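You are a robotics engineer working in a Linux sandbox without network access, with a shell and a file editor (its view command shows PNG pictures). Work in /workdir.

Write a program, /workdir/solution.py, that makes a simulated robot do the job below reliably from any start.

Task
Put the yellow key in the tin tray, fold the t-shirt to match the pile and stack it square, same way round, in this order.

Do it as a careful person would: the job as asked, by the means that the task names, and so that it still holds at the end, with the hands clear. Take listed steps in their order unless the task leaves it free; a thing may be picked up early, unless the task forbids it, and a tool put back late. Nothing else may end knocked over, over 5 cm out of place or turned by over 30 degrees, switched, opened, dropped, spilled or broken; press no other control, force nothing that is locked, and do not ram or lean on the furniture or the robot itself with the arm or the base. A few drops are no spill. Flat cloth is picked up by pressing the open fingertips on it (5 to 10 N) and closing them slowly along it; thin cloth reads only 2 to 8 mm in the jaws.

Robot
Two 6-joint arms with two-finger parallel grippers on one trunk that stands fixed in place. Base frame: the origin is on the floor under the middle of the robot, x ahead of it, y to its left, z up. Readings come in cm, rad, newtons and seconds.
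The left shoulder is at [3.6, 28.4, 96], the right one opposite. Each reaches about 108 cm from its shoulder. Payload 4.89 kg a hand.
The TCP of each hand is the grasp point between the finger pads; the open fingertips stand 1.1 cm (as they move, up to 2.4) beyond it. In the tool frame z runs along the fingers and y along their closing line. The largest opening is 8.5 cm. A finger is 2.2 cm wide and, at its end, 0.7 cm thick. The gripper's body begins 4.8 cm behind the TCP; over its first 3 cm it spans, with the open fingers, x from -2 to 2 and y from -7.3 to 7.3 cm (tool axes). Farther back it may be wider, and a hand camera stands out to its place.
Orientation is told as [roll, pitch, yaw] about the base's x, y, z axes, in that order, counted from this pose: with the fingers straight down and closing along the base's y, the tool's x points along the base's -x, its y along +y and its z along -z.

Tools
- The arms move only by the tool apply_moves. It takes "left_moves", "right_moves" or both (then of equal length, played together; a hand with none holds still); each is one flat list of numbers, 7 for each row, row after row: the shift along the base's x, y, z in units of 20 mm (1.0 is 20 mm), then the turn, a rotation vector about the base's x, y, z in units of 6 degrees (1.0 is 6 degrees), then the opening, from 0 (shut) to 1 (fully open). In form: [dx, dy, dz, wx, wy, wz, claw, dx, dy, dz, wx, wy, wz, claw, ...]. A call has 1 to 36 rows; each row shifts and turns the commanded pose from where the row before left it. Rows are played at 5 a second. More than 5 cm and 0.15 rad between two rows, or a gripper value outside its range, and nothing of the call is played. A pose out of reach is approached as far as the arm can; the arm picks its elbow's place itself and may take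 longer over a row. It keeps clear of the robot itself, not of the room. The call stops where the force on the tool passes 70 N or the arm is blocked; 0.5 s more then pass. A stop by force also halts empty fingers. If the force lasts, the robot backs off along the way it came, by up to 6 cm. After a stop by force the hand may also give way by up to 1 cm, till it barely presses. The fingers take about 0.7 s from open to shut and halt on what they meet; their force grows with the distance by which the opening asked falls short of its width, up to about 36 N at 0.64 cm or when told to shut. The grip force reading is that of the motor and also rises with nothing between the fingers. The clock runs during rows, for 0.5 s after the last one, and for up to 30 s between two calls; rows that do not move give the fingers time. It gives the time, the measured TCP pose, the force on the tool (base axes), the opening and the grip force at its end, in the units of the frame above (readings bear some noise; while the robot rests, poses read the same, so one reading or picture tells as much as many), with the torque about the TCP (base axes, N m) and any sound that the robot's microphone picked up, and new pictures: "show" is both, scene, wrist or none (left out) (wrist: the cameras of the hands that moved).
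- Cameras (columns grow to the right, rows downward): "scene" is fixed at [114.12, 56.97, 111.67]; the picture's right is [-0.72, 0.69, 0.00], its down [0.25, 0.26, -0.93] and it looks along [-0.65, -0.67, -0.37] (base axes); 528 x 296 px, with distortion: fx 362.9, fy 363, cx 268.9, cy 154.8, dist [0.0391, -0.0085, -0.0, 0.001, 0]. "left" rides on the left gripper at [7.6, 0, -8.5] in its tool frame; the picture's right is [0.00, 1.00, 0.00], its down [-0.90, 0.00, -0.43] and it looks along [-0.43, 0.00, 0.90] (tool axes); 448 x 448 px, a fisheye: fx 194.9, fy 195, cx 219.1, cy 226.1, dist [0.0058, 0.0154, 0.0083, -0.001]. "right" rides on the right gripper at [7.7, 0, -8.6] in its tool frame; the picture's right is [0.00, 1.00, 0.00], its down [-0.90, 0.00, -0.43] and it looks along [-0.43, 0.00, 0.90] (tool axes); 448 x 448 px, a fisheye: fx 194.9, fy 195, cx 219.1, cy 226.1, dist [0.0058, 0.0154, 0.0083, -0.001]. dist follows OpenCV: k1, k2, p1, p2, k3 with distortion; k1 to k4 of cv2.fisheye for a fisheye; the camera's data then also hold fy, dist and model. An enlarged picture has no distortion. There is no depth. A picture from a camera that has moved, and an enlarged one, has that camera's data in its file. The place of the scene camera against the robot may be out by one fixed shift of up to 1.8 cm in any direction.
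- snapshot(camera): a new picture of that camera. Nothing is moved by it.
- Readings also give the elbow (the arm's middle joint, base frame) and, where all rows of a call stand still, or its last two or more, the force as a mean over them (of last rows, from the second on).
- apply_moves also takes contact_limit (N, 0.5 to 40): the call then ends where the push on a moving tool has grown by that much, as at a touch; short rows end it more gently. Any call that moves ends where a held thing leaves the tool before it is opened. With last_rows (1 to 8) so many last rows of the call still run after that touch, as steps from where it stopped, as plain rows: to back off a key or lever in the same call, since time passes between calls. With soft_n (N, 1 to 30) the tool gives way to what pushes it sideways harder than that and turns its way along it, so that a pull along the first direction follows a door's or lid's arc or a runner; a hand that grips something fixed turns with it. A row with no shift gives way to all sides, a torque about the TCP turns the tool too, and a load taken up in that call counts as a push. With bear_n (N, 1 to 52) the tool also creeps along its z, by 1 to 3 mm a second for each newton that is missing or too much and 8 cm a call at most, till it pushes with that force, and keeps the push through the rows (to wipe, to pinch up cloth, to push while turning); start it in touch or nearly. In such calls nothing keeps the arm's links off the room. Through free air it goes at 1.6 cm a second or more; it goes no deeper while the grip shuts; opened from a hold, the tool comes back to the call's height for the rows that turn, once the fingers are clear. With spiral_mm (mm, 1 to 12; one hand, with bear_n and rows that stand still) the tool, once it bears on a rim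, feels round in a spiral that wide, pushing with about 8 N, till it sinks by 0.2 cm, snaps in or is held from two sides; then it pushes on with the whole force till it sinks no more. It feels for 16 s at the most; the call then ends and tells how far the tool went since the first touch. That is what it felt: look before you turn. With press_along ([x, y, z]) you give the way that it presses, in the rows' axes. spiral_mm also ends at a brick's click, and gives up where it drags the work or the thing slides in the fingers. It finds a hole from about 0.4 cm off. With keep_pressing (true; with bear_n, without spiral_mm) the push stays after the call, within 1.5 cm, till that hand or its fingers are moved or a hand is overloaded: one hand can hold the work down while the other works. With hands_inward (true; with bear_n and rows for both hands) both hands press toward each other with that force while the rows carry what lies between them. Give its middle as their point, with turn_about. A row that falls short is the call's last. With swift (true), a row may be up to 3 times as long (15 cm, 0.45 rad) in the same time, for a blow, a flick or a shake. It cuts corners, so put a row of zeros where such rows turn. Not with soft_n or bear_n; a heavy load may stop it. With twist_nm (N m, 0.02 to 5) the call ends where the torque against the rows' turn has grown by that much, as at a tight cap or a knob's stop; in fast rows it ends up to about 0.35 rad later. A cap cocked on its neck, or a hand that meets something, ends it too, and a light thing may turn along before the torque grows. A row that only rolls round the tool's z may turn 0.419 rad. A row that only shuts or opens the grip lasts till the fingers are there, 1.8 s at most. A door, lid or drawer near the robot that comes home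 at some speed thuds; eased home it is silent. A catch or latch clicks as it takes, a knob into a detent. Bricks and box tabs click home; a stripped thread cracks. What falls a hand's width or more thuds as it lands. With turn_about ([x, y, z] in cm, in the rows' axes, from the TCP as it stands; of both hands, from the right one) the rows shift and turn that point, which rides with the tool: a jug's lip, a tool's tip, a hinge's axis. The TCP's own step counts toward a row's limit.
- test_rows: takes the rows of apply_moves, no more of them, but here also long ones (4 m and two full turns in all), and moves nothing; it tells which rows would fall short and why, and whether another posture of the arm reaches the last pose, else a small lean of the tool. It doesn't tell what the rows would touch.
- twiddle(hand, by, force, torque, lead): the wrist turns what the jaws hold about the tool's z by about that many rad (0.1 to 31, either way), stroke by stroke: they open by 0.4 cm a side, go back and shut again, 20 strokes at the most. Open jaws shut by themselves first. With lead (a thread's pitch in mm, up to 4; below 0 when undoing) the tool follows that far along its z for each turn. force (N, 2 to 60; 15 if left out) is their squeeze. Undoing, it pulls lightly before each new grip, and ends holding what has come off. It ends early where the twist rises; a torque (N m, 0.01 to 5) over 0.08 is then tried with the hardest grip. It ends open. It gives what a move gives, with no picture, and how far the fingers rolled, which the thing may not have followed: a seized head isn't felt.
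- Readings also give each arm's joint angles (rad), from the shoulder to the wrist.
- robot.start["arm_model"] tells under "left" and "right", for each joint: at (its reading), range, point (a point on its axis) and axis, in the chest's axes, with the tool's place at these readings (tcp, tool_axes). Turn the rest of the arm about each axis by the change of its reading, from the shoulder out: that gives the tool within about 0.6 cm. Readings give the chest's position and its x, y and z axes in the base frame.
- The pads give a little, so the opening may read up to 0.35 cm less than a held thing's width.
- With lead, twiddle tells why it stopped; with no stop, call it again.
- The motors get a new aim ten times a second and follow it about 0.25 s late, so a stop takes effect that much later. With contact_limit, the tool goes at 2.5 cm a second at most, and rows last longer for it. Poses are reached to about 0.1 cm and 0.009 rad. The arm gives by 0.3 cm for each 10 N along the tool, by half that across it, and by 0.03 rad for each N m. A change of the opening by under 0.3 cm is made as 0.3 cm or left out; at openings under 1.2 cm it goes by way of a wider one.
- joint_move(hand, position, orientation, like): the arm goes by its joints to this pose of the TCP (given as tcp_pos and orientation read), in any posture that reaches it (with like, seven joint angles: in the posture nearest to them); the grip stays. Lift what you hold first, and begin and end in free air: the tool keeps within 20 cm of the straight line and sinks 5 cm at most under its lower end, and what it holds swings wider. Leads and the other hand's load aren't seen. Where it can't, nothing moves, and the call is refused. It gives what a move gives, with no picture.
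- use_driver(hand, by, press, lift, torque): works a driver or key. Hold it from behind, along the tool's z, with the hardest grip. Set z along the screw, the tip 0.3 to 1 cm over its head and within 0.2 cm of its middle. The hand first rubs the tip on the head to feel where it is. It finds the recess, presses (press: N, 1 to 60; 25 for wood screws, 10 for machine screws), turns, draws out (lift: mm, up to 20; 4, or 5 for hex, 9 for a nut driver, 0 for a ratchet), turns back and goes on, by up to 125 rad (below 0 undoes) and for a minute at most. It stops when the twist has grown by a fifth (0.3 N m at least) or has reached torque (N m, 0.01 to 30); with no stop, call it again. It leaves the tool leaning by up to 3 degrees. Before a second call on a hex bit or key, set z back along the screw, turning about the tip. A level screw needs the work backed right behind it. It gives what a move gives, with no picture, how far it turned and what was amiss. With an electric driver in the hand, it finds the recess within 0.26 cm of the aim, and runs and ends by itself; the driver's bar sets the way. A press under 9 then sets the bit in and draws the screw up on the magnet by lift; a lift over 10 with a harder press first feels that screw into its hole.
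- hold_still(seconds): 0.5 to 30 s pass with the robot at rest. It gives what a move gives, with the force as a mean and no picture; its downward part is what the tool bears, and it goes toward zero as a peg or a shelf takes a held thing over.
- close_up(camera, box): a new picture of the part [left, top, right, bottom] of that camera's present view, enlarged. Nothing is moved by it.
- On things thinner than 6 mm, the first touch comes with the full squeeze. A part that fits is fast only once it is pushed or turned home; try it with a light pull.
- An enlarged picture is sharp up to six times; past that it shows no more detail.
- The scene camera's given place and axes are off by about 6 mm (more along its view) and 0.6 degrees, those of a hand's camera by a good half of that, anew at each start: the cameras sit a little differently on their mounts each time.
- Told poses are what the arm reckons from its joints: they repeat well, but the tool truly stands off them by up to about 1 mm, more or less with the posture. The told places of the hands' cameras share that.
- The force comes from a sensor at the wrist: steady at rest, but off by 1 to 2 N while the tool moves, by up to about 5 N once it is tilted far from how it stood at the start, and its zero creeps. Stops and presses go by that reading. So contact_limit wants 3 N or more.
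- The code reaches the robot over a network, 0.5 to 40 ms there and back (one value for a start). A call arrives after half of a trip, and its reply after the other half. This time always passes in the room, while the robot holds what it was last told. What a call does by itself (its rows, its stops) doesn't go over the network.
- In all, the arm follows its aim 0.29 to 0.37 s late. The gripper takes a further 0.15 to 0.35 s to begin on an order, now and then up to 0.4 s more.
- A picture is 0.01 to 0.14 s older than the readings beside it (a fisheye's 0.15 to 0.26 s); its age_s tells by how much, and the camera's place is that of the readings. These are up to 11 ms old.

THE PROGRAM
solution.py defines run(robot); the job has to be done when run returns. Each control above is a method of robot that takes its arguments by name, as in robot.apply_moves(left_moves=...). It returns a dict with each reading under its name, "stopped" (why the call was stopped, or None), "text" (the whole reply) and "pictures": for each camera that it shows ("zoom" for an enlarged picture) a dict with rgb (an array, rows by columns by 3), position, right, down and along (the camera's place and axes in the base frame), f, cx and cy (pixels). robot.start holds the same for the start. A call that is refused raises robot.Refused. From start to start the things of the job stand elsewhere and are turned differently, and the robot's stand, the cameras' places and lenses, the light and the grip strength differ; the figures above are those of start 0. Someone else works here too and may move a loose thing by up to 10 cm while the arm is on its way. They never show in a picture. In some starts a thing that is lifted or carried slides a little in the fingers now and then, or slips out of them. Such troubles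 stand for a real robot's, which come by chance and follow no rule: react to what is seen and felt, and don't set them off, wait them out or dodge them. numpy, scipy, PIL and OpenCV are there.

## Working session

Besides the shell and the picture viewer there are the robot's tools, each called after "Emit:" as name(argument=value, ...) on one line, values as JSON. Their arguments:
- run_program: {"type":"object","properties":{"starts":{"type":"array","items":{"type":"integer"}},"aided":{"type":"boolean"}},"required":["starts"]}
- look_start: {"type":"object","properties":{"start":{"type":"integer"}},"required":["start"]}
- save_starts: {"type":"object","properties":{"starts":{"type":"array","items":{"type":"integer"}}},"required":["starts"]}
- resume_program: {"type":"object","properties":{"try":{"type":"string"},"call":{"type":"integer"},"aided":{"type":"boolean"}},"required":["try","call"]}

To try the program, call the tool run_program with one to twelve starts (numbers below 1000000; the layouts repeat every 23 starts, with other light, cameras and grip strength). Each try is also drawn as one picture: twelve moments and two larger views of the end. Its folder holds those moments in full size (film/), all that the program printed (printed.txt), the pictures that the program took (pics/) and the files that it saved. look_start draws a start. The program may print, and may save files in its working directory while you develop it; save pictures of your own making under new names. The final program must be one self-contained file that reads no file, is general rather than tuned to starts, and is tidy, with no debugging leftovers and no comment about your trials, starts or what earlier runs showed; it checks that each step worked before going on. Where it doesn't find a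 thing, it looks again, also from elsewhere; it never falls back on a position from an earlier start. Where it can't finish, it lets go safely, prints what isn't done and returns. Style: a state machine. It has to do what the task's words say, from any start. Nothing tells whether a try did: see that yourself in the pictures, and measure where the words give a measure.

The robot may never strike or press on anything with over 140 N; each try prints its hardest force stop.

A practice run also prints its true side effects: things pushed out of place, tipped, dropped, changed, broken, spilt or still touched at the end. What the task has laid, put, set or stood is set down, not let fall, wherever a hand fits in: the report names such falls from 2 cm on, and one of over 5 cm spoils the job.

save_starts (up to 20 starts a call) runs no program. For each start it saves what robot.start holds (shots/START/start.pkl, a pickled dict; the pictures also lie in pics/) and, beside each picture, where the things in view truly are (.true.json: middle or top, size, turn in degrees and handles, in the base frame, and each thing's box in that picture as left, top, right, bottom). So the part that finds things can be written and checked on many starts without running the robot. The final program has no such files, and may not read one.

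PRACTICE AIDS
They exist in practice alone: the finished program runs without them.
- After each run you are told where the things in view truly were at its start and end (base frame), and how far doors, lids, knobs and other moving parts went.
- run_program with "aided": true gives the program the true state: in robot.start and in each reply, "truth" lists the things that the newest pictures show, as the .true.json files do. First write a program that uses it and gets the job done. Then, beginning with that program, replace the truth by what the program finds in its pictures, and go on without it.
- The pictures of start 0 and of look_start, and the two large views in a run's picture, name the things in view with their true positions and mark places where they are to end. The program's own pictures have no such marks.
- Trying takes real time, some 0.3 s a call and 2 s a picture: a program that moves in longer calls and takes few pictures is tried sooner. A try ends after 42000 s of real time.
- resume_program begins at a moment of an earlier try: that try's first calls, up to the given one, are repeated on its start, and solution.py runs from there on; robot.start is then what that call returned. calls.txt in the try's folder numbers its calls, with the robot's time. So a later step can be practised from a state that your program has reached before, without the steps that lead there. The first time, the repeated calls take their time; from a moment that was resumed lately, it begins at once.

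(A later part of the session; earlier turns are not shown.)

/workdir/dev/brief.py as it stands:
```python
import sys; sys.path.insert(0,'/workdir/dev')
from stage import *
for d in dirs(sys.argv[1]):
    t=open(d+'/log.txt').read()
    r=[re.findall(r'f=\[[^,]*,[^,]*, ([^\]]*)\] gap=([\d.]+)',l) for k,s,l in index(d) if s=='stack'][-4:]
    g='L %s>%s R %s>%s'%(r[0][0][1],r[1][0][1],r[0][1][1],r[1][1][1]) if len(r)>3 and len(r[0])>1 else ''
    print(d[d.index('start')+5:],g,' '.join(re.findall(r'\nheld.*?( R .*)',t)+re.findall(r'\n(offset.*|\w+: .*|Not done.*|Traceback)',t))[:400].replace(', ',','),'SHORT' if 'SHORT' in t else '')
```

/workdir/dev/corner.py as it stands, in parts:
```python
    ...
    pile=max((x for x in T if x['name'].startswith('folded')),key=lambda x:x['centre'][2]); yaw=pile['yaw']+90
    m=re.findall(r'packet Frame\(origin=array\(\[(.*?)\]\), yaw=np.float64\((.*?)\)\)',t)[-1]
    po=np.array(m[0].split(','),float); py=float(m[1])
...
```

Emit:
run_program(starts=[93,31,33,34,40,41,44,30,43,51,59,60], aided=true)

```text
start 93: the program ran to its end; ended at 143 s after 66 calls; force stops 0; side effects: none; picture: runs/032_start93/film.png
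truly, at the start (base frame, cm): yellow key middle [58.7, -4.5, 74.9], turned 12.0 degrees; key tray top [60.0, -22.0, 74.4], turned -90.0 degrees; red t-shirt middle [86.5, 21.0, 74.2], its own corners (two of the hem, then the upper outer ends) [[60.3, 3.1, 74.2], [60.8, 39.6, 74.3], [99.6, 48.3, 74.3], [98.8, -6.6, 74.3]], the middle of its top edge [108.9, 20.7, 74.2], 100% lying open; tin tray middle [60.0, -22.0, 75.1], turned -90.0 degrees; folded red t-shirt middle [84.7, -17.7, 77.1], turned -80.0 degrees
truly, at the end (base frame, cm): yellow key middle [59.8, -21.8, 75.3], turned 0.0 degrees; key tray top [60.0, -22.0, 74.4], turned -90.0 degrees; red t-shirt middle [84.1, -17.6, 79.4], its own corners (two of the hem, then the upper outer ends) [[94.5, -12.5, 79.4], [95.2, -21.9, 78.3], [86.4, -14.7, 78.2], [88.6, -21.3, 80.1]], the middle of its top edge [96.3, -15.1, 78.8], 29% lying open; folded red t-shirt middle [84.7, -17.7, 77.1], turned -80.0 degrees; folded red t-shirt middle [85.0, -17.8, 75.0], turned -83.0 degrees; tin tray middle [60.0, -22.0, 75.1], turned -90.0 degrees

start 31: the program ran to its end; ended at 126 s after 59 calls; force stops 0; side effects: none; picture: runs/032_start31/film.png
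truly, at the start (base frame, cm): yellow key middle [69.5, 9.0, 74.9], turned 40.0 degrees; key tray top [65.0, -12.0, 74.4], turned -90.0 degrees; red t-shirt middle [90.3, 34.3, 74.2], its own corners (two of the hem, then the upper outer ends) [[63.1, 18.0, 74.2], [65.7, 54.4, 74.3], [105.0, 60.8, 74.3], [100.9, 6.0, 74.3]], the middle of its top edge [112.6, 32.7, 74.2], 100% lying open; tin tray middle [65.0, -12.0, 75.1], turned -90.0 degrees
truly, at the end (base frame, cm): yellow key middle [65.0, -12.0, 75.3], turned 0.0 degrees; key tray top [65.0, -12.0, 74.4], turned -90.0 degrees; red t-shirt middle [90.4, -7.5, 79.3], its own corners (two of the hem, then the upper outer ends) [[103.7, -5.4, 78.4], [98.9, -15.9, 78.3], [92.4, -3.9, 78.2], [93.9, -11.8, 79.2]], the middle of its top edge [101.6, -11.6, 79.2], 28% lying open; folded red t-shirt middle [89.7, -9.4, 77.1], turned -106.0 degrees; folded red t-shirt middle [89.3, -10.3, 75.0], turned -108.0 degrees; tin tray middle [65.0, -12.0, 75.1], turned -90.0 degrees

start 33: the program ran to its end; ended at 132 s after 60 calls; force stops 0; side effects: none; picture: runs/032_start33/film.png
truly, at the start (base frame, cm): yellow key middle [68.4, -6.5, 74.9], turned -78.0 degrees; key tray top [65.0, -22.0, 74.4], turned -90.0 degrees; red t-shirt middle [82.9, 25.1, 74.2], its own corners (two of the hem, then the upper outer ends) [[57.3, 6.4, 74.2], [56.6, 42.9, 74.3], [95.1, 52.8, 74.3], [96.1, -2.1, 74.3]], the middle of its top edge [105.3, 25.5, 74.2], 100% lying open; tin tray middle [65.0, -22.0, 75.1], turned -90.0 degrees; folded red t-shirt middle [85.2, -21.7, 77.1], turned -90.0 degrees; folded red t-shirt middle [85.0, -22.6, 75.0], turned -92.0 degrees
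truly, at the end (base frame, cm): yellow key middle [65.5, -21.9, 75.3], turned -2.0 degrees; key tray top [65.0, -22.0, 74.4], turned -90.0 degrees; red t-shirt middle [85.1, -22.6, 79.3], its own corners (two of the hem, then the upper outer ends) [[95.9, -14.6, 78.7], [96.1, -29.8, 78.2], [86.7, -29.1, 79.3], [89.0, -27.2, 79.8]], the middle of its top edge [97.4, -23.3, 78.0], 29% lying open; folded red t-shirt middle [85.2, -21.7, 77.1], turned -90.0 degrees; folded red t-shirt middle [85.0, -22.6, 75.0], turned -92.0 degrees; tin tray middle [65.0, -22.0, 75.1], turned -90.0 degrees

start 34: the program ran to its end; ended at 125 s after 57 calls; force stops 0; side effects: none; picture: runs/032_start34/film.png
truly, at the start (base frame, cm): yellow key middle [60.2, -10.1, 74.9], turned 3.0 degrees; key tray top [60.0, -22.0, 74.4], turned -90.0 degrees; red t-shirt middle [83.2, 28.0, 74.2], its own corners (two of the hem, then the upper outer ends) [[56.6, 10.7, 74.2], [57.9, 47.1, 74.3], [96.9, 54.9, 74.3], [94.9, 0.1, 74.3]], the middle of its top edge [105.6, 27.1, 74.2], 100% lying open; tin tray middle [60.0, -22.0, 75.1], turned -90.0 degrees; folded red t-shirt middle [85.4, -17.7, 77.1], turned -110.0 degrees; folded red t-shirt middle [85.0, -18.3, 75.0], turned -112.0 degrees
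truly, at the end (base frame, cm): yellow key middle [60.6, -21.6, 75.3], turned -37.0 degrees; key tray top [60.0, -22.0, 74.4], turned -90.0 degrees; red t-shirt middle [85.9, -16.7, 79.4], its own corners (two of the hem, then the upper outer ends) [[98.4, -9.0, 78.3], [93.4, -29.3, 78.1], [88.9, -16.1, 78.2], [88.7, -22.4, 79.1]], the middle of its top edge [97.4, -20.1, 77.8], 29% lying open; folded red t-shirt middle [85.4, -17.7, 77.1], turned -110.0 degrees; folded red t-shirt middle [85.0, -18.3, 75.0], turned -112.0 degrees; tin tray middle [60.0, -22.0, 75.1], turned -90.0 degrees

start 40: the program ran to its end; ended at 124 s after 59 calls; force stops 0; side effects: none; picture: runs/032_start40/film.png
truly, at the start (base frame, cm): yellow key middle [67.9, -19.0, 74.9], turned 48.0 degrees; key tray top [60.0, -32.0, 74.4], turned -90.0 degrees; red t-shirt middle [83.6, 19.0, 74.2], its own corners (two of the hem, then the upper outer ends) [[56.3, 2.8, 74.2], [59.1, 39.1, 74.3], [98.3, 45.4, 74.3], [94.2, -9.3, 74.3]], the middle of its top edge [105.9, 17.3, 74.2], 100% lying open; tin tray middle [60.0, -32.0, 75.1], turned -90.0 degrees; folded red t-shirt middle [93.7, -27.3, 77.1], turned -84.0 degrees; folded red t-shirt middle [94.0, -27.7, 75.0], turned -87.0 degrees
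truly, at the end (base frame, cm): yellow key middle [60.0, -31.7, 75.3], turned -1.0 degrees; key tray top [60.0, -32.0, 74.4], turned -90.0 degrees; red t-shirt middle [91.4, -27.4, 79.2], its own corners (two of the hem, then the upper outer ends) [[101.2, -16.7, 78.7], [103.3, -34.5, 78.3], [93.2, -27.1, 78.2], [95.2, -32.1, 79.3]], the middle of its top edge [103.2, -25.0, 78.9], 30% lying open; folded red t-shirt middle [93.7, -27.3, 77.1], turned -85.0 degrees; folded red t-shirt middle [94.0, -27.7, 75.0], turned -87.0 degrees; switch carton middle [67.0, 77.0, 74.9], turned -96.0 degrees

start 41: the program ran to its end; ended at 141 s after 66 calls; force stops 0; side effects: none; picture: runs/032_start41/film.png
truly, at the start (base frame, cm): yellow key middle [60.3, -18.5, 74.9], turned 97.0 degrees; key tray top [59.6, -29.1, 74.4], turned -141.0 degrees; red t-shirt middle [79.0, 18.0, 74.2], its own corners (two of the hem, then the upper outer ends) [[54.3, -1.8, 74.2], [51.9, 34.6, 74.3], [89.9, 46.2, 74.3], [93.4, -8.5, 74.3]], the middle of its top edge [101.4, 19.5, 74.2], 100% lying open; tin tray middle [59.6, -29.1, 75.1], turned -141.0 degrees; folded red t-shirt middle [90.1, -29.8, 77.1], turned -91.0 degrees; folded red t-shirt middle [89.8, -30.8, 75.0], turned -94.0 degrees
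truly, at the end (base frame, cm): yellow key middle [59.9, -29.0, 75.3], turned 130.0 degrees; key tray top [59.6, -29.1, 74.4], turned -141.0 degrees; red t-shirt middle [89.2, -30.5, 79.2], its own corners (two of the hem, then the upper outer ends) [[99.1, -20.5, 78.7], [99.3, -38.7, 78.3], [92.5, -30.3, 78.2], [92.7, -34.6, 79.2]], the middle of its top edge [101.7, -30.8, 78.3], 31% lying open; folded red t-shirt middle [90.1, -29.8, 77.1], turned -91.0 degrees; folded red t-shirt middle [89.8, -30.8, 75.0], turned -94.0 degrees; switch carton middle [67.0, 77.0, 74.9], turned -96.0 degrees; tin tray middle [59.6, -29.1, 75.1], turned -141.0 degrees

start 44: the program ran to its end; ended at 127 s after 60 calls; force stops 0; side effects: none; picture: runs/032_start44/film.png
truly, at the start (base frame, cm): yellow key middle [67.2, -3.7, 74.9], turned -78.0 degrees; key tray top [60.0, -27.0, 74.4], turned -90.0 degrees; red t-shirt middle [76.6, 23.6, 74.2], its own corners (two of the hem, then the upper outer ends) [[50.7, 5.3, 74.2], [50.6, 41.7, 74.3], [89.2, 51.1, 74.3], [89.4, -3.8, 74.3]], the middle of its top edge [99.0, 23.7, 74.2], 100% lying open; tin tray middle [60.0, -27.0, 75.1], turned -90.0 degrees; folded red t-shirt middle [90.8, -22.3, 77.1], turned -80.0 degrees; folded red t-shirt middle [91.0, -22.5, 75.0], turned -83.0 degrees
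truly, at the end (base frame, cm): yellow key middle [59.8, -26.7, 75.3], turned 0.0 degrees; key tray top [60.0, -27.0, 74.4], turned -90.0 degrees; red t-shirt middle [90.4, -22.4, 79.2], its own corners (two of the hem, then the upper outer ends) [[98.2, -10.5, 78.7], [103.0, -28.3, 78.2], [91.6, -22.2, 78.2], [95.5, -26.5, 79.1]], the middle of its top edge [102.4, -19.2, 78.4], 31% lying open; folded red t-shirt middle [90.8, -22.3, 77.1], turned -80.0 degrees; folded red t-shirt middle [91.0, -22.5, 75.0], turned -83.0 degrees; switch carton middle [67.0, 82.0, 74.9], turned -96.0 degrees; tin tray middle [60.0, -27.0, 75.1], turned -90.0 degrees

start 30: the program ran to its end; ended at 141 s after 66 calls; force stops 0; side effects: none; picture: runs/032_start30/film.png
truly, at the start (base frame, cm): yellow key middle [60.9, -5.4, 74.9], turned -78.0 degrees; key tray top [60.0, -22.0, 74.4], turned -90.0 degrees; red t-shirt middle [84.8, 27.8, 74.2], its own corners (two of the hem, then the upper outer ends) [[58.2, 10.6, 74.2], [59.5, 47.0, 74.3], [98.5, 54.8, 74.3], [96.5, 0.0, 74.3]], the middle of its top edge [107.2, 27.0, 74.2], 100% lying open; tin tray middle [60.0, -22.0, 75.1], turned -90.0 degrees; folded red t-shirt middle [81.8, -16.7, 77.1], turned -84.0 degrees; folded red t-shirt middle [82.1, -17.1, 75.0], turned -86.0 degrees
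truly, at the end (base frame, cm): yellow key middle [59.6, -21.5, 75.3], turned -5.0 degrees; key tray top [60.0, -22.0, 74.4], turned -90.0 degrees; red t-shirt middle [81.1, -16.4, 79.3], its own corners (two of the hem, then the upper outer ends) [[90.9, -7.4, 78.8], [92.3, -20.8, 78.3], [82.6, -11.4, 78.2], [86.0, -20.4, 79.4]], the middle of its top edge [93.7, -16.6, 78.7], 28% lying open; folded red t-shirt middle [81.8, -16.7, 77.1], turned -84.0 degrees; folded red t-shirt middle [82.1, -17.1, 75.0], turned -86.0 degrees; tin tray middle [60.0, -22.0, 75.1], turned -90.0 degrees

start 43: the program ran to its end; ended at 127 s after 59 calls; force stops 0; side effects: none; picture: runs/032_start43/film.png
truly, at the start (base frame, cm): yellow key middle [60.3, -4.4, 74.9], turned 10.0 degrees; key tray top [65.0, -27.0, 74.4], turned -90.0 degrees; red t-shirt middle [86.3, 26.0, 74.2], its own corners (two of the hem, then the upper outer ends) [[63.9, 3.5, 74.2], [57.5, 39.4, 74.3], [94.0, 55.3, 74.3], [103.6, 1.2, 74.3]], the middle of its top edge [108.3, 30.0, 74.2], 100% lying open; tin tray middle [65.0, -27.0, 75.1], turned -90.0 degrees; folded red t-shirt middle [88.0, -24.8, 77.1], turned -114.0 degrees; folded red t-shirt middle [87.5, -25.1, 75.0], turned -117.0 degrees
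truly, at the end (base frame, cm): yellow key middle [64.7, -27.1, 75.3], turned 0.0 degrees; key tray top [65.0, -27.0, 74.4], turned -90.0 degrees; red t-shirt middle [87.7, -24.5, 79.3], its own corners (two of the hem, then the upper outer ends) [[102.1, -23.1, 78.6], [95.5, -33.8, 78.3], [91.2, -21.0, 78.2], [88.9, -30.1, 79.5]], the middle of its top edge [98.1, -30.6, 79.1], 28% lying open; folded red t-shirt middle [88.0, -24.8, 77.1], turned -114.0 degrees; folded red t-shirt middle [87.5, -25.1, 75.0], turned -117.0 degrees; tin tray middle [65.0, -27.0, 75.1], turned -90.0 degrees
truly, parts that move: flat card box inner wall turns from 90 (shut) to 0 (open) degrees: -0 at the start, -0 to -0 on the way, -0 at the end

start 51: the program ran to its end; ended at 146 s after 66 calls; force stops 0; side effects: none; picture: runs/032_start51/film.png
truly, at the start (base frame, cm): yellow key middle [62.5, 2.3, 74.9], turned 111.0 degrees; key tray top [65.0, -12.0, 74.4], turned -90.0 degrees; red t-shirt middle [88.0, 38.8, 74.2], its own corners (two of the hem, then the upper outer ends) [[59.0, 25.9, 74.2], [66.0, 61.7, 74.3], [105.7, 63.3, 74.3], [95.2, 9.4, 74.3]], the middle of its top edge [110.0, 34.5, 74.2], 100% lying open; tin tray middle [65.0, -12.0, 75.1], turned -90.0 degrees; folded red t-shirt middle [90.2, -9.7, 77.1], turned -103.0 degrees; folded red t-shirt middle [89.8, -10.8, 75.0], turned -106.0 degrees
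truly, at the end (base frame, cm): yellow key middle [64.7, -11.9, 75.3], turned -179.0 degrees; key tray top [65.0, -12.0, 74.4], turned -90.0 degrees; red t-shirt middle [89.0, -8.9, 79.4], its own corners (two of the hem, then the upper outer ends) [[101.9, -6.5, 78.8], [97.9, -18.6, 78.3], [91.0, -4.4, 78.2], [91.7, -14.5, 79.2]], the middle of its top edge [100.2, -13.3, 79.1], 27% lying open; folded red t-shirt middle [90.2, -9.7, 77.1], turned -103.0 degrees; folded red t-shirt middle [89.8, -10.8, 75.0], turned -106.0 degrees; tin tray middle [65.0, -12.0, 75.1], turned -90.0 degrees

start 59: the program ran to its end; ended at 131 s after 59 calls; force stops 0; side effects: none; picture: runs/032_start59/film.png
truly, at the start (base frame, cm): yellow key middle [74.3, -2.8, 74.9], turned -87.0 degrees; key tray top [70.0, -27.0, 74.4], turned -90.0 degrees; red t-shirt middle [93.1, 25.1, 74.2], its own corners (two of the hem, then the upper outer ends) [[63.5, 13.7, 74.2], [72.3, 49.0, 74.3], [112.0, 48.6, 74.3], [98.7, -4.6, 74.3]], the middle of its top edge [114.8, 19.6, 74.2], 100% lying open; tin tray middle [70.0, -27.0, 75.1], turned -90.0 degrees; folded red t-shirt middle [92.1, -30.3, 77.1], turned -98.0 degrees; folded red t-shirt middle [91.7, -31.8, 75.0], turned -101.0 degrees
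truly, at the end (base frame, cm): yellow key middle [69.5, -26.5, 75.3], turned 0.0 degrees; key tray top [70.0, -27.0, 74.4], turned -90.0 degrees; red t-shirt middle [91.0, -30.4, 79.5], its own corners (two of the hem, then the upper outer ends) [[102.8, -29.5, 78.8], [95.9, -33.8, 79.4], [95.1, -26.8, 78.2], [95.4, -34.9, 80.1]], the middle of its top edge [103.6, -32.5, 78.3], 28% lying open; folded red t-shirt middle [92.1, -30.3, 77.1], turned -98.0 degrees; folded red t-shirt middle [91.7, -31.8, 75.0], turned -101.0 degrees; tin tray middle [70.0, -27.0, 75.1], turned -90.0 degrees

start 60: the program ran to its end; ended at 135 s after 60 calls; force stops 0; side effects: none; picture: runs/032_start60/film.png
truly, at the start (base frame, cm): yellow key middle [67.3, -0.2, 74.9], turned 131.0 degrees; key tray top [70.0, -17.0, 74.4], turned -90.0 degrees; red t-shirt middle [93.3, 34.6, 74.2], its own corners (two of the hem, then the upper outer ends) [[65.2, 19.8, 74.2], [69.9, 56.0, 74.3], [109.4, 60.2, 74.3], [102.4, 5.7, 74.3]], the middle of its top edge [115.5, 31.7, 74.2], 100% lying open; tin tray middle [70.0, -17.0, 75.1], turned -90.0 degrees
truly, at the end (base frame, cm): yellow key middle [70.1, -17.0, 75.3], turned -179.0 degrees; key tray top [70.0, -17.0, 74.4], turned -90.0 degrees; red t-shirt middle [92.5, -16.9, 79.3], its own corners (two of the hem, then the upper outer ends) [[103.2, -6.9, 78.6], [103.8, -18.1, 78.3], [91.3, -13.0, 78.3], [97.1, -20.1, 79.4]], the middle of its top edge [104.1, -15.0, 79.4], 28% lying open; folded red t-shirt middle [93.5, -16.5, 77.1], turned -73.0 degrees; folded red t-shirt middle [93.7, -16.7, 75.0], turned -76.0 degrees; tin tray middle [70.0, -17.0, 75.1], turned -90.0 degrees
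```

```bash
cd /workdir; python3 dev/brief.py 032 | cut -c1-300; python3 dev/measure.py 032; python3 dev/table.py 032; grep -H '^laid' runs/032_start*/log.txt | sed 's/np.float64//g' | cut -c6-
```

```text
30   R 10.0 start -12.0 height 24.4 end 8.4 take_key: the key is not in the fingers offset -0.3 outline [[-11.2,11.6],[-10.0,10.8]] 
31   R 9.6 start -12.0 height 24.4 end 8.4 offset 2.2 outline [[-11.2,12.4],[-9.2,12.4]] 
33   R 10.1 start -12.0 height 24.4 end 8.4 offset -0.6 outline [[-10.4,11.8],[-11.2,9.8]] 
34   R 9.3 start -12.0 height 24.4 end 8.4 put_key: the key has slipped out of the fingers offset 1.5 outline [[-10.4,11.6],[-9.8,12.6]] 
40   R 8.6 start -6.8 height 26.9 end 8.4 offset 1.1 outline [[-12.2,9.8],[-11.0,11.0]] 
41   R 9.9 start -9.5 height 25.9 end 8.4 take_key: the key is not in the fingers offset -0.3 outline [[-11.2,11.6],[-12.6,10.8]] 
43   R 9.9 start -12.0 height 24.4 end 8.4 offset 0.1 outline [[-10.8,12.0],[-10.0,10.2]] 
44   R 9.0 start -11.2 height 24.4 end 8.4 offset 1.7 outline [[-10.8,11.6],[-11.2,10.8]] 
51   R 9.6 start -12.0 height 24.4 end 8.4 take_key: the key is not in the fingers offset 0.7 outline [[-11.6,10.8],[-9.6,10.4]] 
59   R 10.3 start -9.8 height 25.6 end 8.4 offset -0.1 outline [[-11.6,11.4],[-10.2,10.4]] 
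60   R 9.7 start -11.2 height 24.4 end 8.4 offset 0.1 outline [[-11.6,11.8],[-10.4,10.2]] 
93   R 8.8 start -12.0 height 24.4 end 8.4 offset 0.3 outline [[-11.2,11.8],[-10.8,10.8]] 
30 {} L [12.  11.8 11.4] R [-10.7 -10.8  -9.2] w 22.8 | true u -11.6 10.8 v -10.7 11.4 c [-0.7  0.4] neck [11.8 -1.1] top 81.9
31 {} L [18. 18. 18.] R [ -9.7 -11.   -9.6] w 29.1 | true u -12.2 13.0 v -9.2 11.3 c [0.1 2. ] neck [12.   1.2] top 82.9
33 {} L [10.1  9.6  9.4] R [-12.8 -12.4 -11.1] w 22.9 | true u -11.4 11.1 v -12.1 11.1 c [-0.1 -0.9] neck [12.2 -1.6] top 81.6
34 {} L [13.7 12.1 10.9] R [-10.4 -11.1  -9.6] w 24.8 | true u -11.0 10.9 v -10.5 13.8 c [0.1 1.1] neck [12.1  1.8] top 82.1
40 {} L [12.1 11.3 11. ] R [ -9.7 -12.  -11.7] w 24.3 | true u -11.4 9.2 v -11.6 12.1 c [-2.3  0.1] neck [9.7 1.5] top 81.9
41 {} L [11.3 11.2 11. ] R [-13.6 -12.  -12. ] w 24.9 | true u -10.6 9.3 v -13.8 11.6 c [-0.9 -0.7] neck [11.6 -0.8] top 81.9
43 {} L [10.7 10.5 10.4] R [-11.4 -11.4  -9.8] w 22.1 | true u -11.5 12.2 v -11.2 10.2 c [-0.4  0.2] neck [11.6 -1.2] top 82.0
44 {} L [11.7 11.  10.6] R [-11.9 -12.4 -12.1] w 24.1 | true u -10.5 11.1 v -11.9 11.9 c [-0.4 -0. ] neck [12.  1.] top 81.8
51 {} L [10.  10.6 11.1] R [-10.4 -11.3  -9.7] w 22.4 | true u -11.7 11.6 v -10.5 10.1 c [-1.3  0.5] neck [10.6 -1.3] top 82.1
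59 {} L [10.7 10.4 10.8] R [-10.  -11.   -9.5] w 21.8 | true u -11.3 10.3 v -11.3 10.6 c [-1.1 -0.3] neck [11.7 -0.6] top 82.4
60 {} L [10.1 10.5 10.2] R [-11.5 -11.6 -10.9] w 22.6 | true u -13.0 12.8 v -10.6 10.4 c [-1.1 -0.1] neck [10.6 -1.7] top 81.7
93 {} L [11.6 11.5 11.1] R [-11.  -10.8 -10.3] w 22.7 | true u -10.5 10.8 v -11.3 10.9 c [-0.6  0.2] neck [11.9  0.5] top 81.8
032/51  L5  yaw -13 R  9.6 strip 20.0 21.0 pk 21.2 held -9.1 -8.3 gap 0.48 0.44 [13,-27,-26]     end 8.4 FL  9.3 FR -10.5 NL 10.1 NR  -8.6 off  0.7 W 19.8 82.1
032/60  L14 yaw  17 R  9.7 strip 20.2 21.4 pk 21.2 held -9.2 -8.3 gap 0.61 0.48 [-12,-23,13]     end 8.4 FL  9.8 FR -10.6 NL 10.4 NR  -9.8 off  0.1 W 20.4 81.7
032/43  L20 yaw -24 R  9.9 strip 19.4 20.4 pk 20.4 held -8.8 -7.8 gap 0.52 0.64 [0,-23,-31]      end 8.4 FL 10.2 FR -11.2 NL  9.9 NR  -9.2 off  0.1 W 21.5 82.0
032/59  L13 yaw  -8 R 10.3 strip 19.6 20.4 pk 20.6 held -8.7 -7.9 gap 0.43 0.43 [-10,-24,-13]    end 8.4 FL 10.6 FR -11.3 NL 10.0 NR  -9.6 off -0.1 W 21.9 82.4
032/93  L1  yaw  10 R  8.8 strip 18.6 20.4 pk 20.2 held -7.9 -7.8 gap 0.72 0.76 [-21,-10,9]      end 8.4 FL 10.9 FR -11.3 NL  9.4 NR  -9.5 off  0.3 W 22.2 81.8
032/33  L10 yaw   0 R 10.1 strip 20.4 21.0 pk 21.6 held -9.2 -8.3 gap 0.66 0.74 [-23,-16,-1]     end 8.4 FL 11.1 FR -12.1 NL  9.7 NR  -9.9 off -0.6 W 23.2 81.6
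032/31  L8  yaw -16 R  9.6 strip 19.8 20.4 pk 20.6 held -9.0 -7.8 gap 0.59 0.48 [20,-27,-30]     end 8.4 FL 11.3 FR  -9.2 NL 11.2 NR  -5.9 off  2.2 W 20.5 82.9
032/30  L7  yaw   6 R 10.0 strip 19.0 20.6 pk 20.6 held -8.4 -7.9 gap 0.65 0.72 [-28,-13,5]      end 8.4 FL 11.4 FR -10.7 NL 10.0 NR  -8.1 off -0.3 W 22.1 81.9
032/41  L18 yaw  -1 R  9.9 strip 19.4 21.4 pk 21.4 held -8.7 -8.3 gap 0.49 0.91 [-19,-15,-4]     end 8.4 FL 11.6 FR -13.8 NL 10.3 NR -11.3 off -0.3 W 25.4 81.9
032/44  L21 yaw  10 R  9.0 strip 20.2 21.4 pk 21.8 held -9.1 -8.5 gap 0.68 0.88 [-22,-18,8]      end 8.4 FL 11.9 FR -11.0 NL  9.9 NR -11.9 off  1.7 W 22.9 81.8
032/40  L17 yaw   5 R  8.6 strip 18.8 21.2 pk 20.8 held -8.3 -8.3 gap 0.68 0.84 [-12,-18,2]      end 8.4 FL 12.1 FR -11.6 NL 10.7 NR -11.3 off  1.1 W 23.8 81.9
032/34  L11 yaw -20 R  9.3 strip 19.4 21.0 pk 21.0 held -8.5 -8.1 gap 0.64 0.99 [-8,-25,-25]     end 8.4 FL 13.8 FR -10.5 NL  9.5 NR  -9.2 off  1.5 W 24.3 82.1
032_start30/log.txt:laid [(8.7), (8.3)] [0.65, 0.72]
032_start31/log.txt:laid [(9.0), (7.5)] [0.59, 0.48]
032_start33/log.txt:laid [(8.7), (8.0)] [0.66, 0.74]
032_start34/log.txt:laid [(8.7), (5.8)] [0.64, 0.99]
032_start40/log.txt:laid [(8.5), (6.9)] [0.68, 0.84]
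032_start41/log.txt:laid [(9.1), (6.6)] [0.49, 0.91]
032_start43/log.txt:laid [(9.0), (7.7)] [0.52, 0.64]
032_start44/log.txt:laid [(8.6), (6.7)] [0.68, 0.88]
032_start51/log.txt:laid [(9.1), (8.0)] [0.48, 0.44]
032_start59/log.txt:laid [(9.4), (8.5)] [0.43, 0.43]
032_start60/log.txt:laid [(9.4), (8.7)] [0.61, 0.48]
032_start93/log.txt:laid [(8.2), (7.4)] [0.72, 0.76]
```

View /workdir/view/a.png

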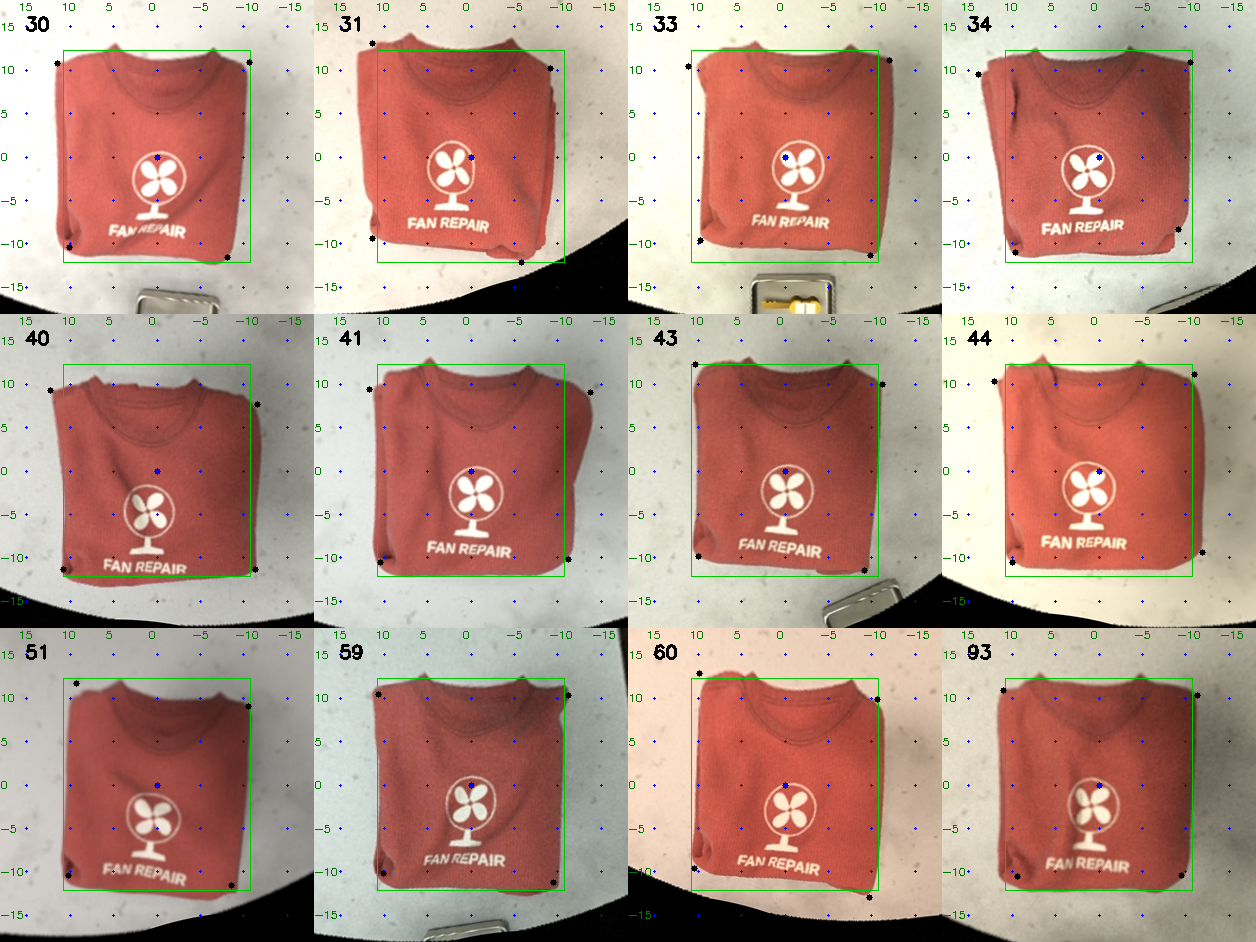

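```bash
cd /workdir; ls; cat build.sh; wc -l src/*.py; cp -r src src_v32; cat src/a_head.py
```

```text
build.sh
dev
geo.py
layouts.py
mont.py
pics
runs
shots
solution.py
src
src_v21
src_v27
src_v29
src_v30
src_v31
start0
v5.py
view
cd /workdir
if [ "$1" = dev ]; then cat src/a_head.py src/b_see.py src/c_move.py src/d_job.py dev/spy.py dev/variants.py > solution.py
else cat src/a_head.py src/b_see.py src/c_move.py src/d_job.py | grep -v '# DEV$' > solution.py; fi
if [ -n "$2" ]; then cat dev/exp.py dev/$2.py >> solution.py; fi
   50 src/a_head.py
  256 src/b_see.py
  169 src/c_move.py
  548 src/d_job.py
 1023 total
"""Put the yellow key in the tin tray, then fold the t-shirt and stack it on the pile.

The shirt lies face down with its hem toward the robot. One hand folds in each side, both hands
fold the hem up to the collar, and both turn the packet over sideways, like a page, onto the pile.
Lengths are in cm, angles in degrees and forces in N.
"""
from collections import Counter
from contextlib import suppress
from dataclasses import dataclass, replace
from itertools import product

import cv2
import numpy as np
from scipy import ndimage
from scipy.optimize import least_squares
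from scipy.spatial.distance import cdist
from scipy.spatial.transform import Rotation as Rot

HANDS = ('left', 'right')
UP = np.array([0.0, 0.0, 1.0])


class Trouble(Exception):
    """A step did not work."""


def rot(yaw=0.0, pitch=0.0, roll=0.0):
    """From fingers down: roll points them to the left, pitch points them ahead."""
    return Rot.from_euler('xyz', [roll, -pitch, yaw], degrees=True)


@dataclass
class Frame:
    """A level frame: u ahead, v to the left, w up."""
    origin: np.ndarray
    yaw: float = 0.0

    def along(self, u, v, w=0.0):
        c, s = np.cos(np.radians(self.yaw)), np.sin(np.radians(self.yaw))
        return np.stack(np.broadcast_arrays(u * c - v * s, u * s + v * c, w), -1)

    def at(self, u, v, w=0.0):
        return self.origin + self.along(u, v, w)

    def local(self, point):
        return rot(-self.yaw).apply(point - self.origin)

    def moved(self, u=0.0, v=0.0, w=0.0, turn=0.0):
        return Frame(self.at(u, v, w), self.yaw + turn)
```

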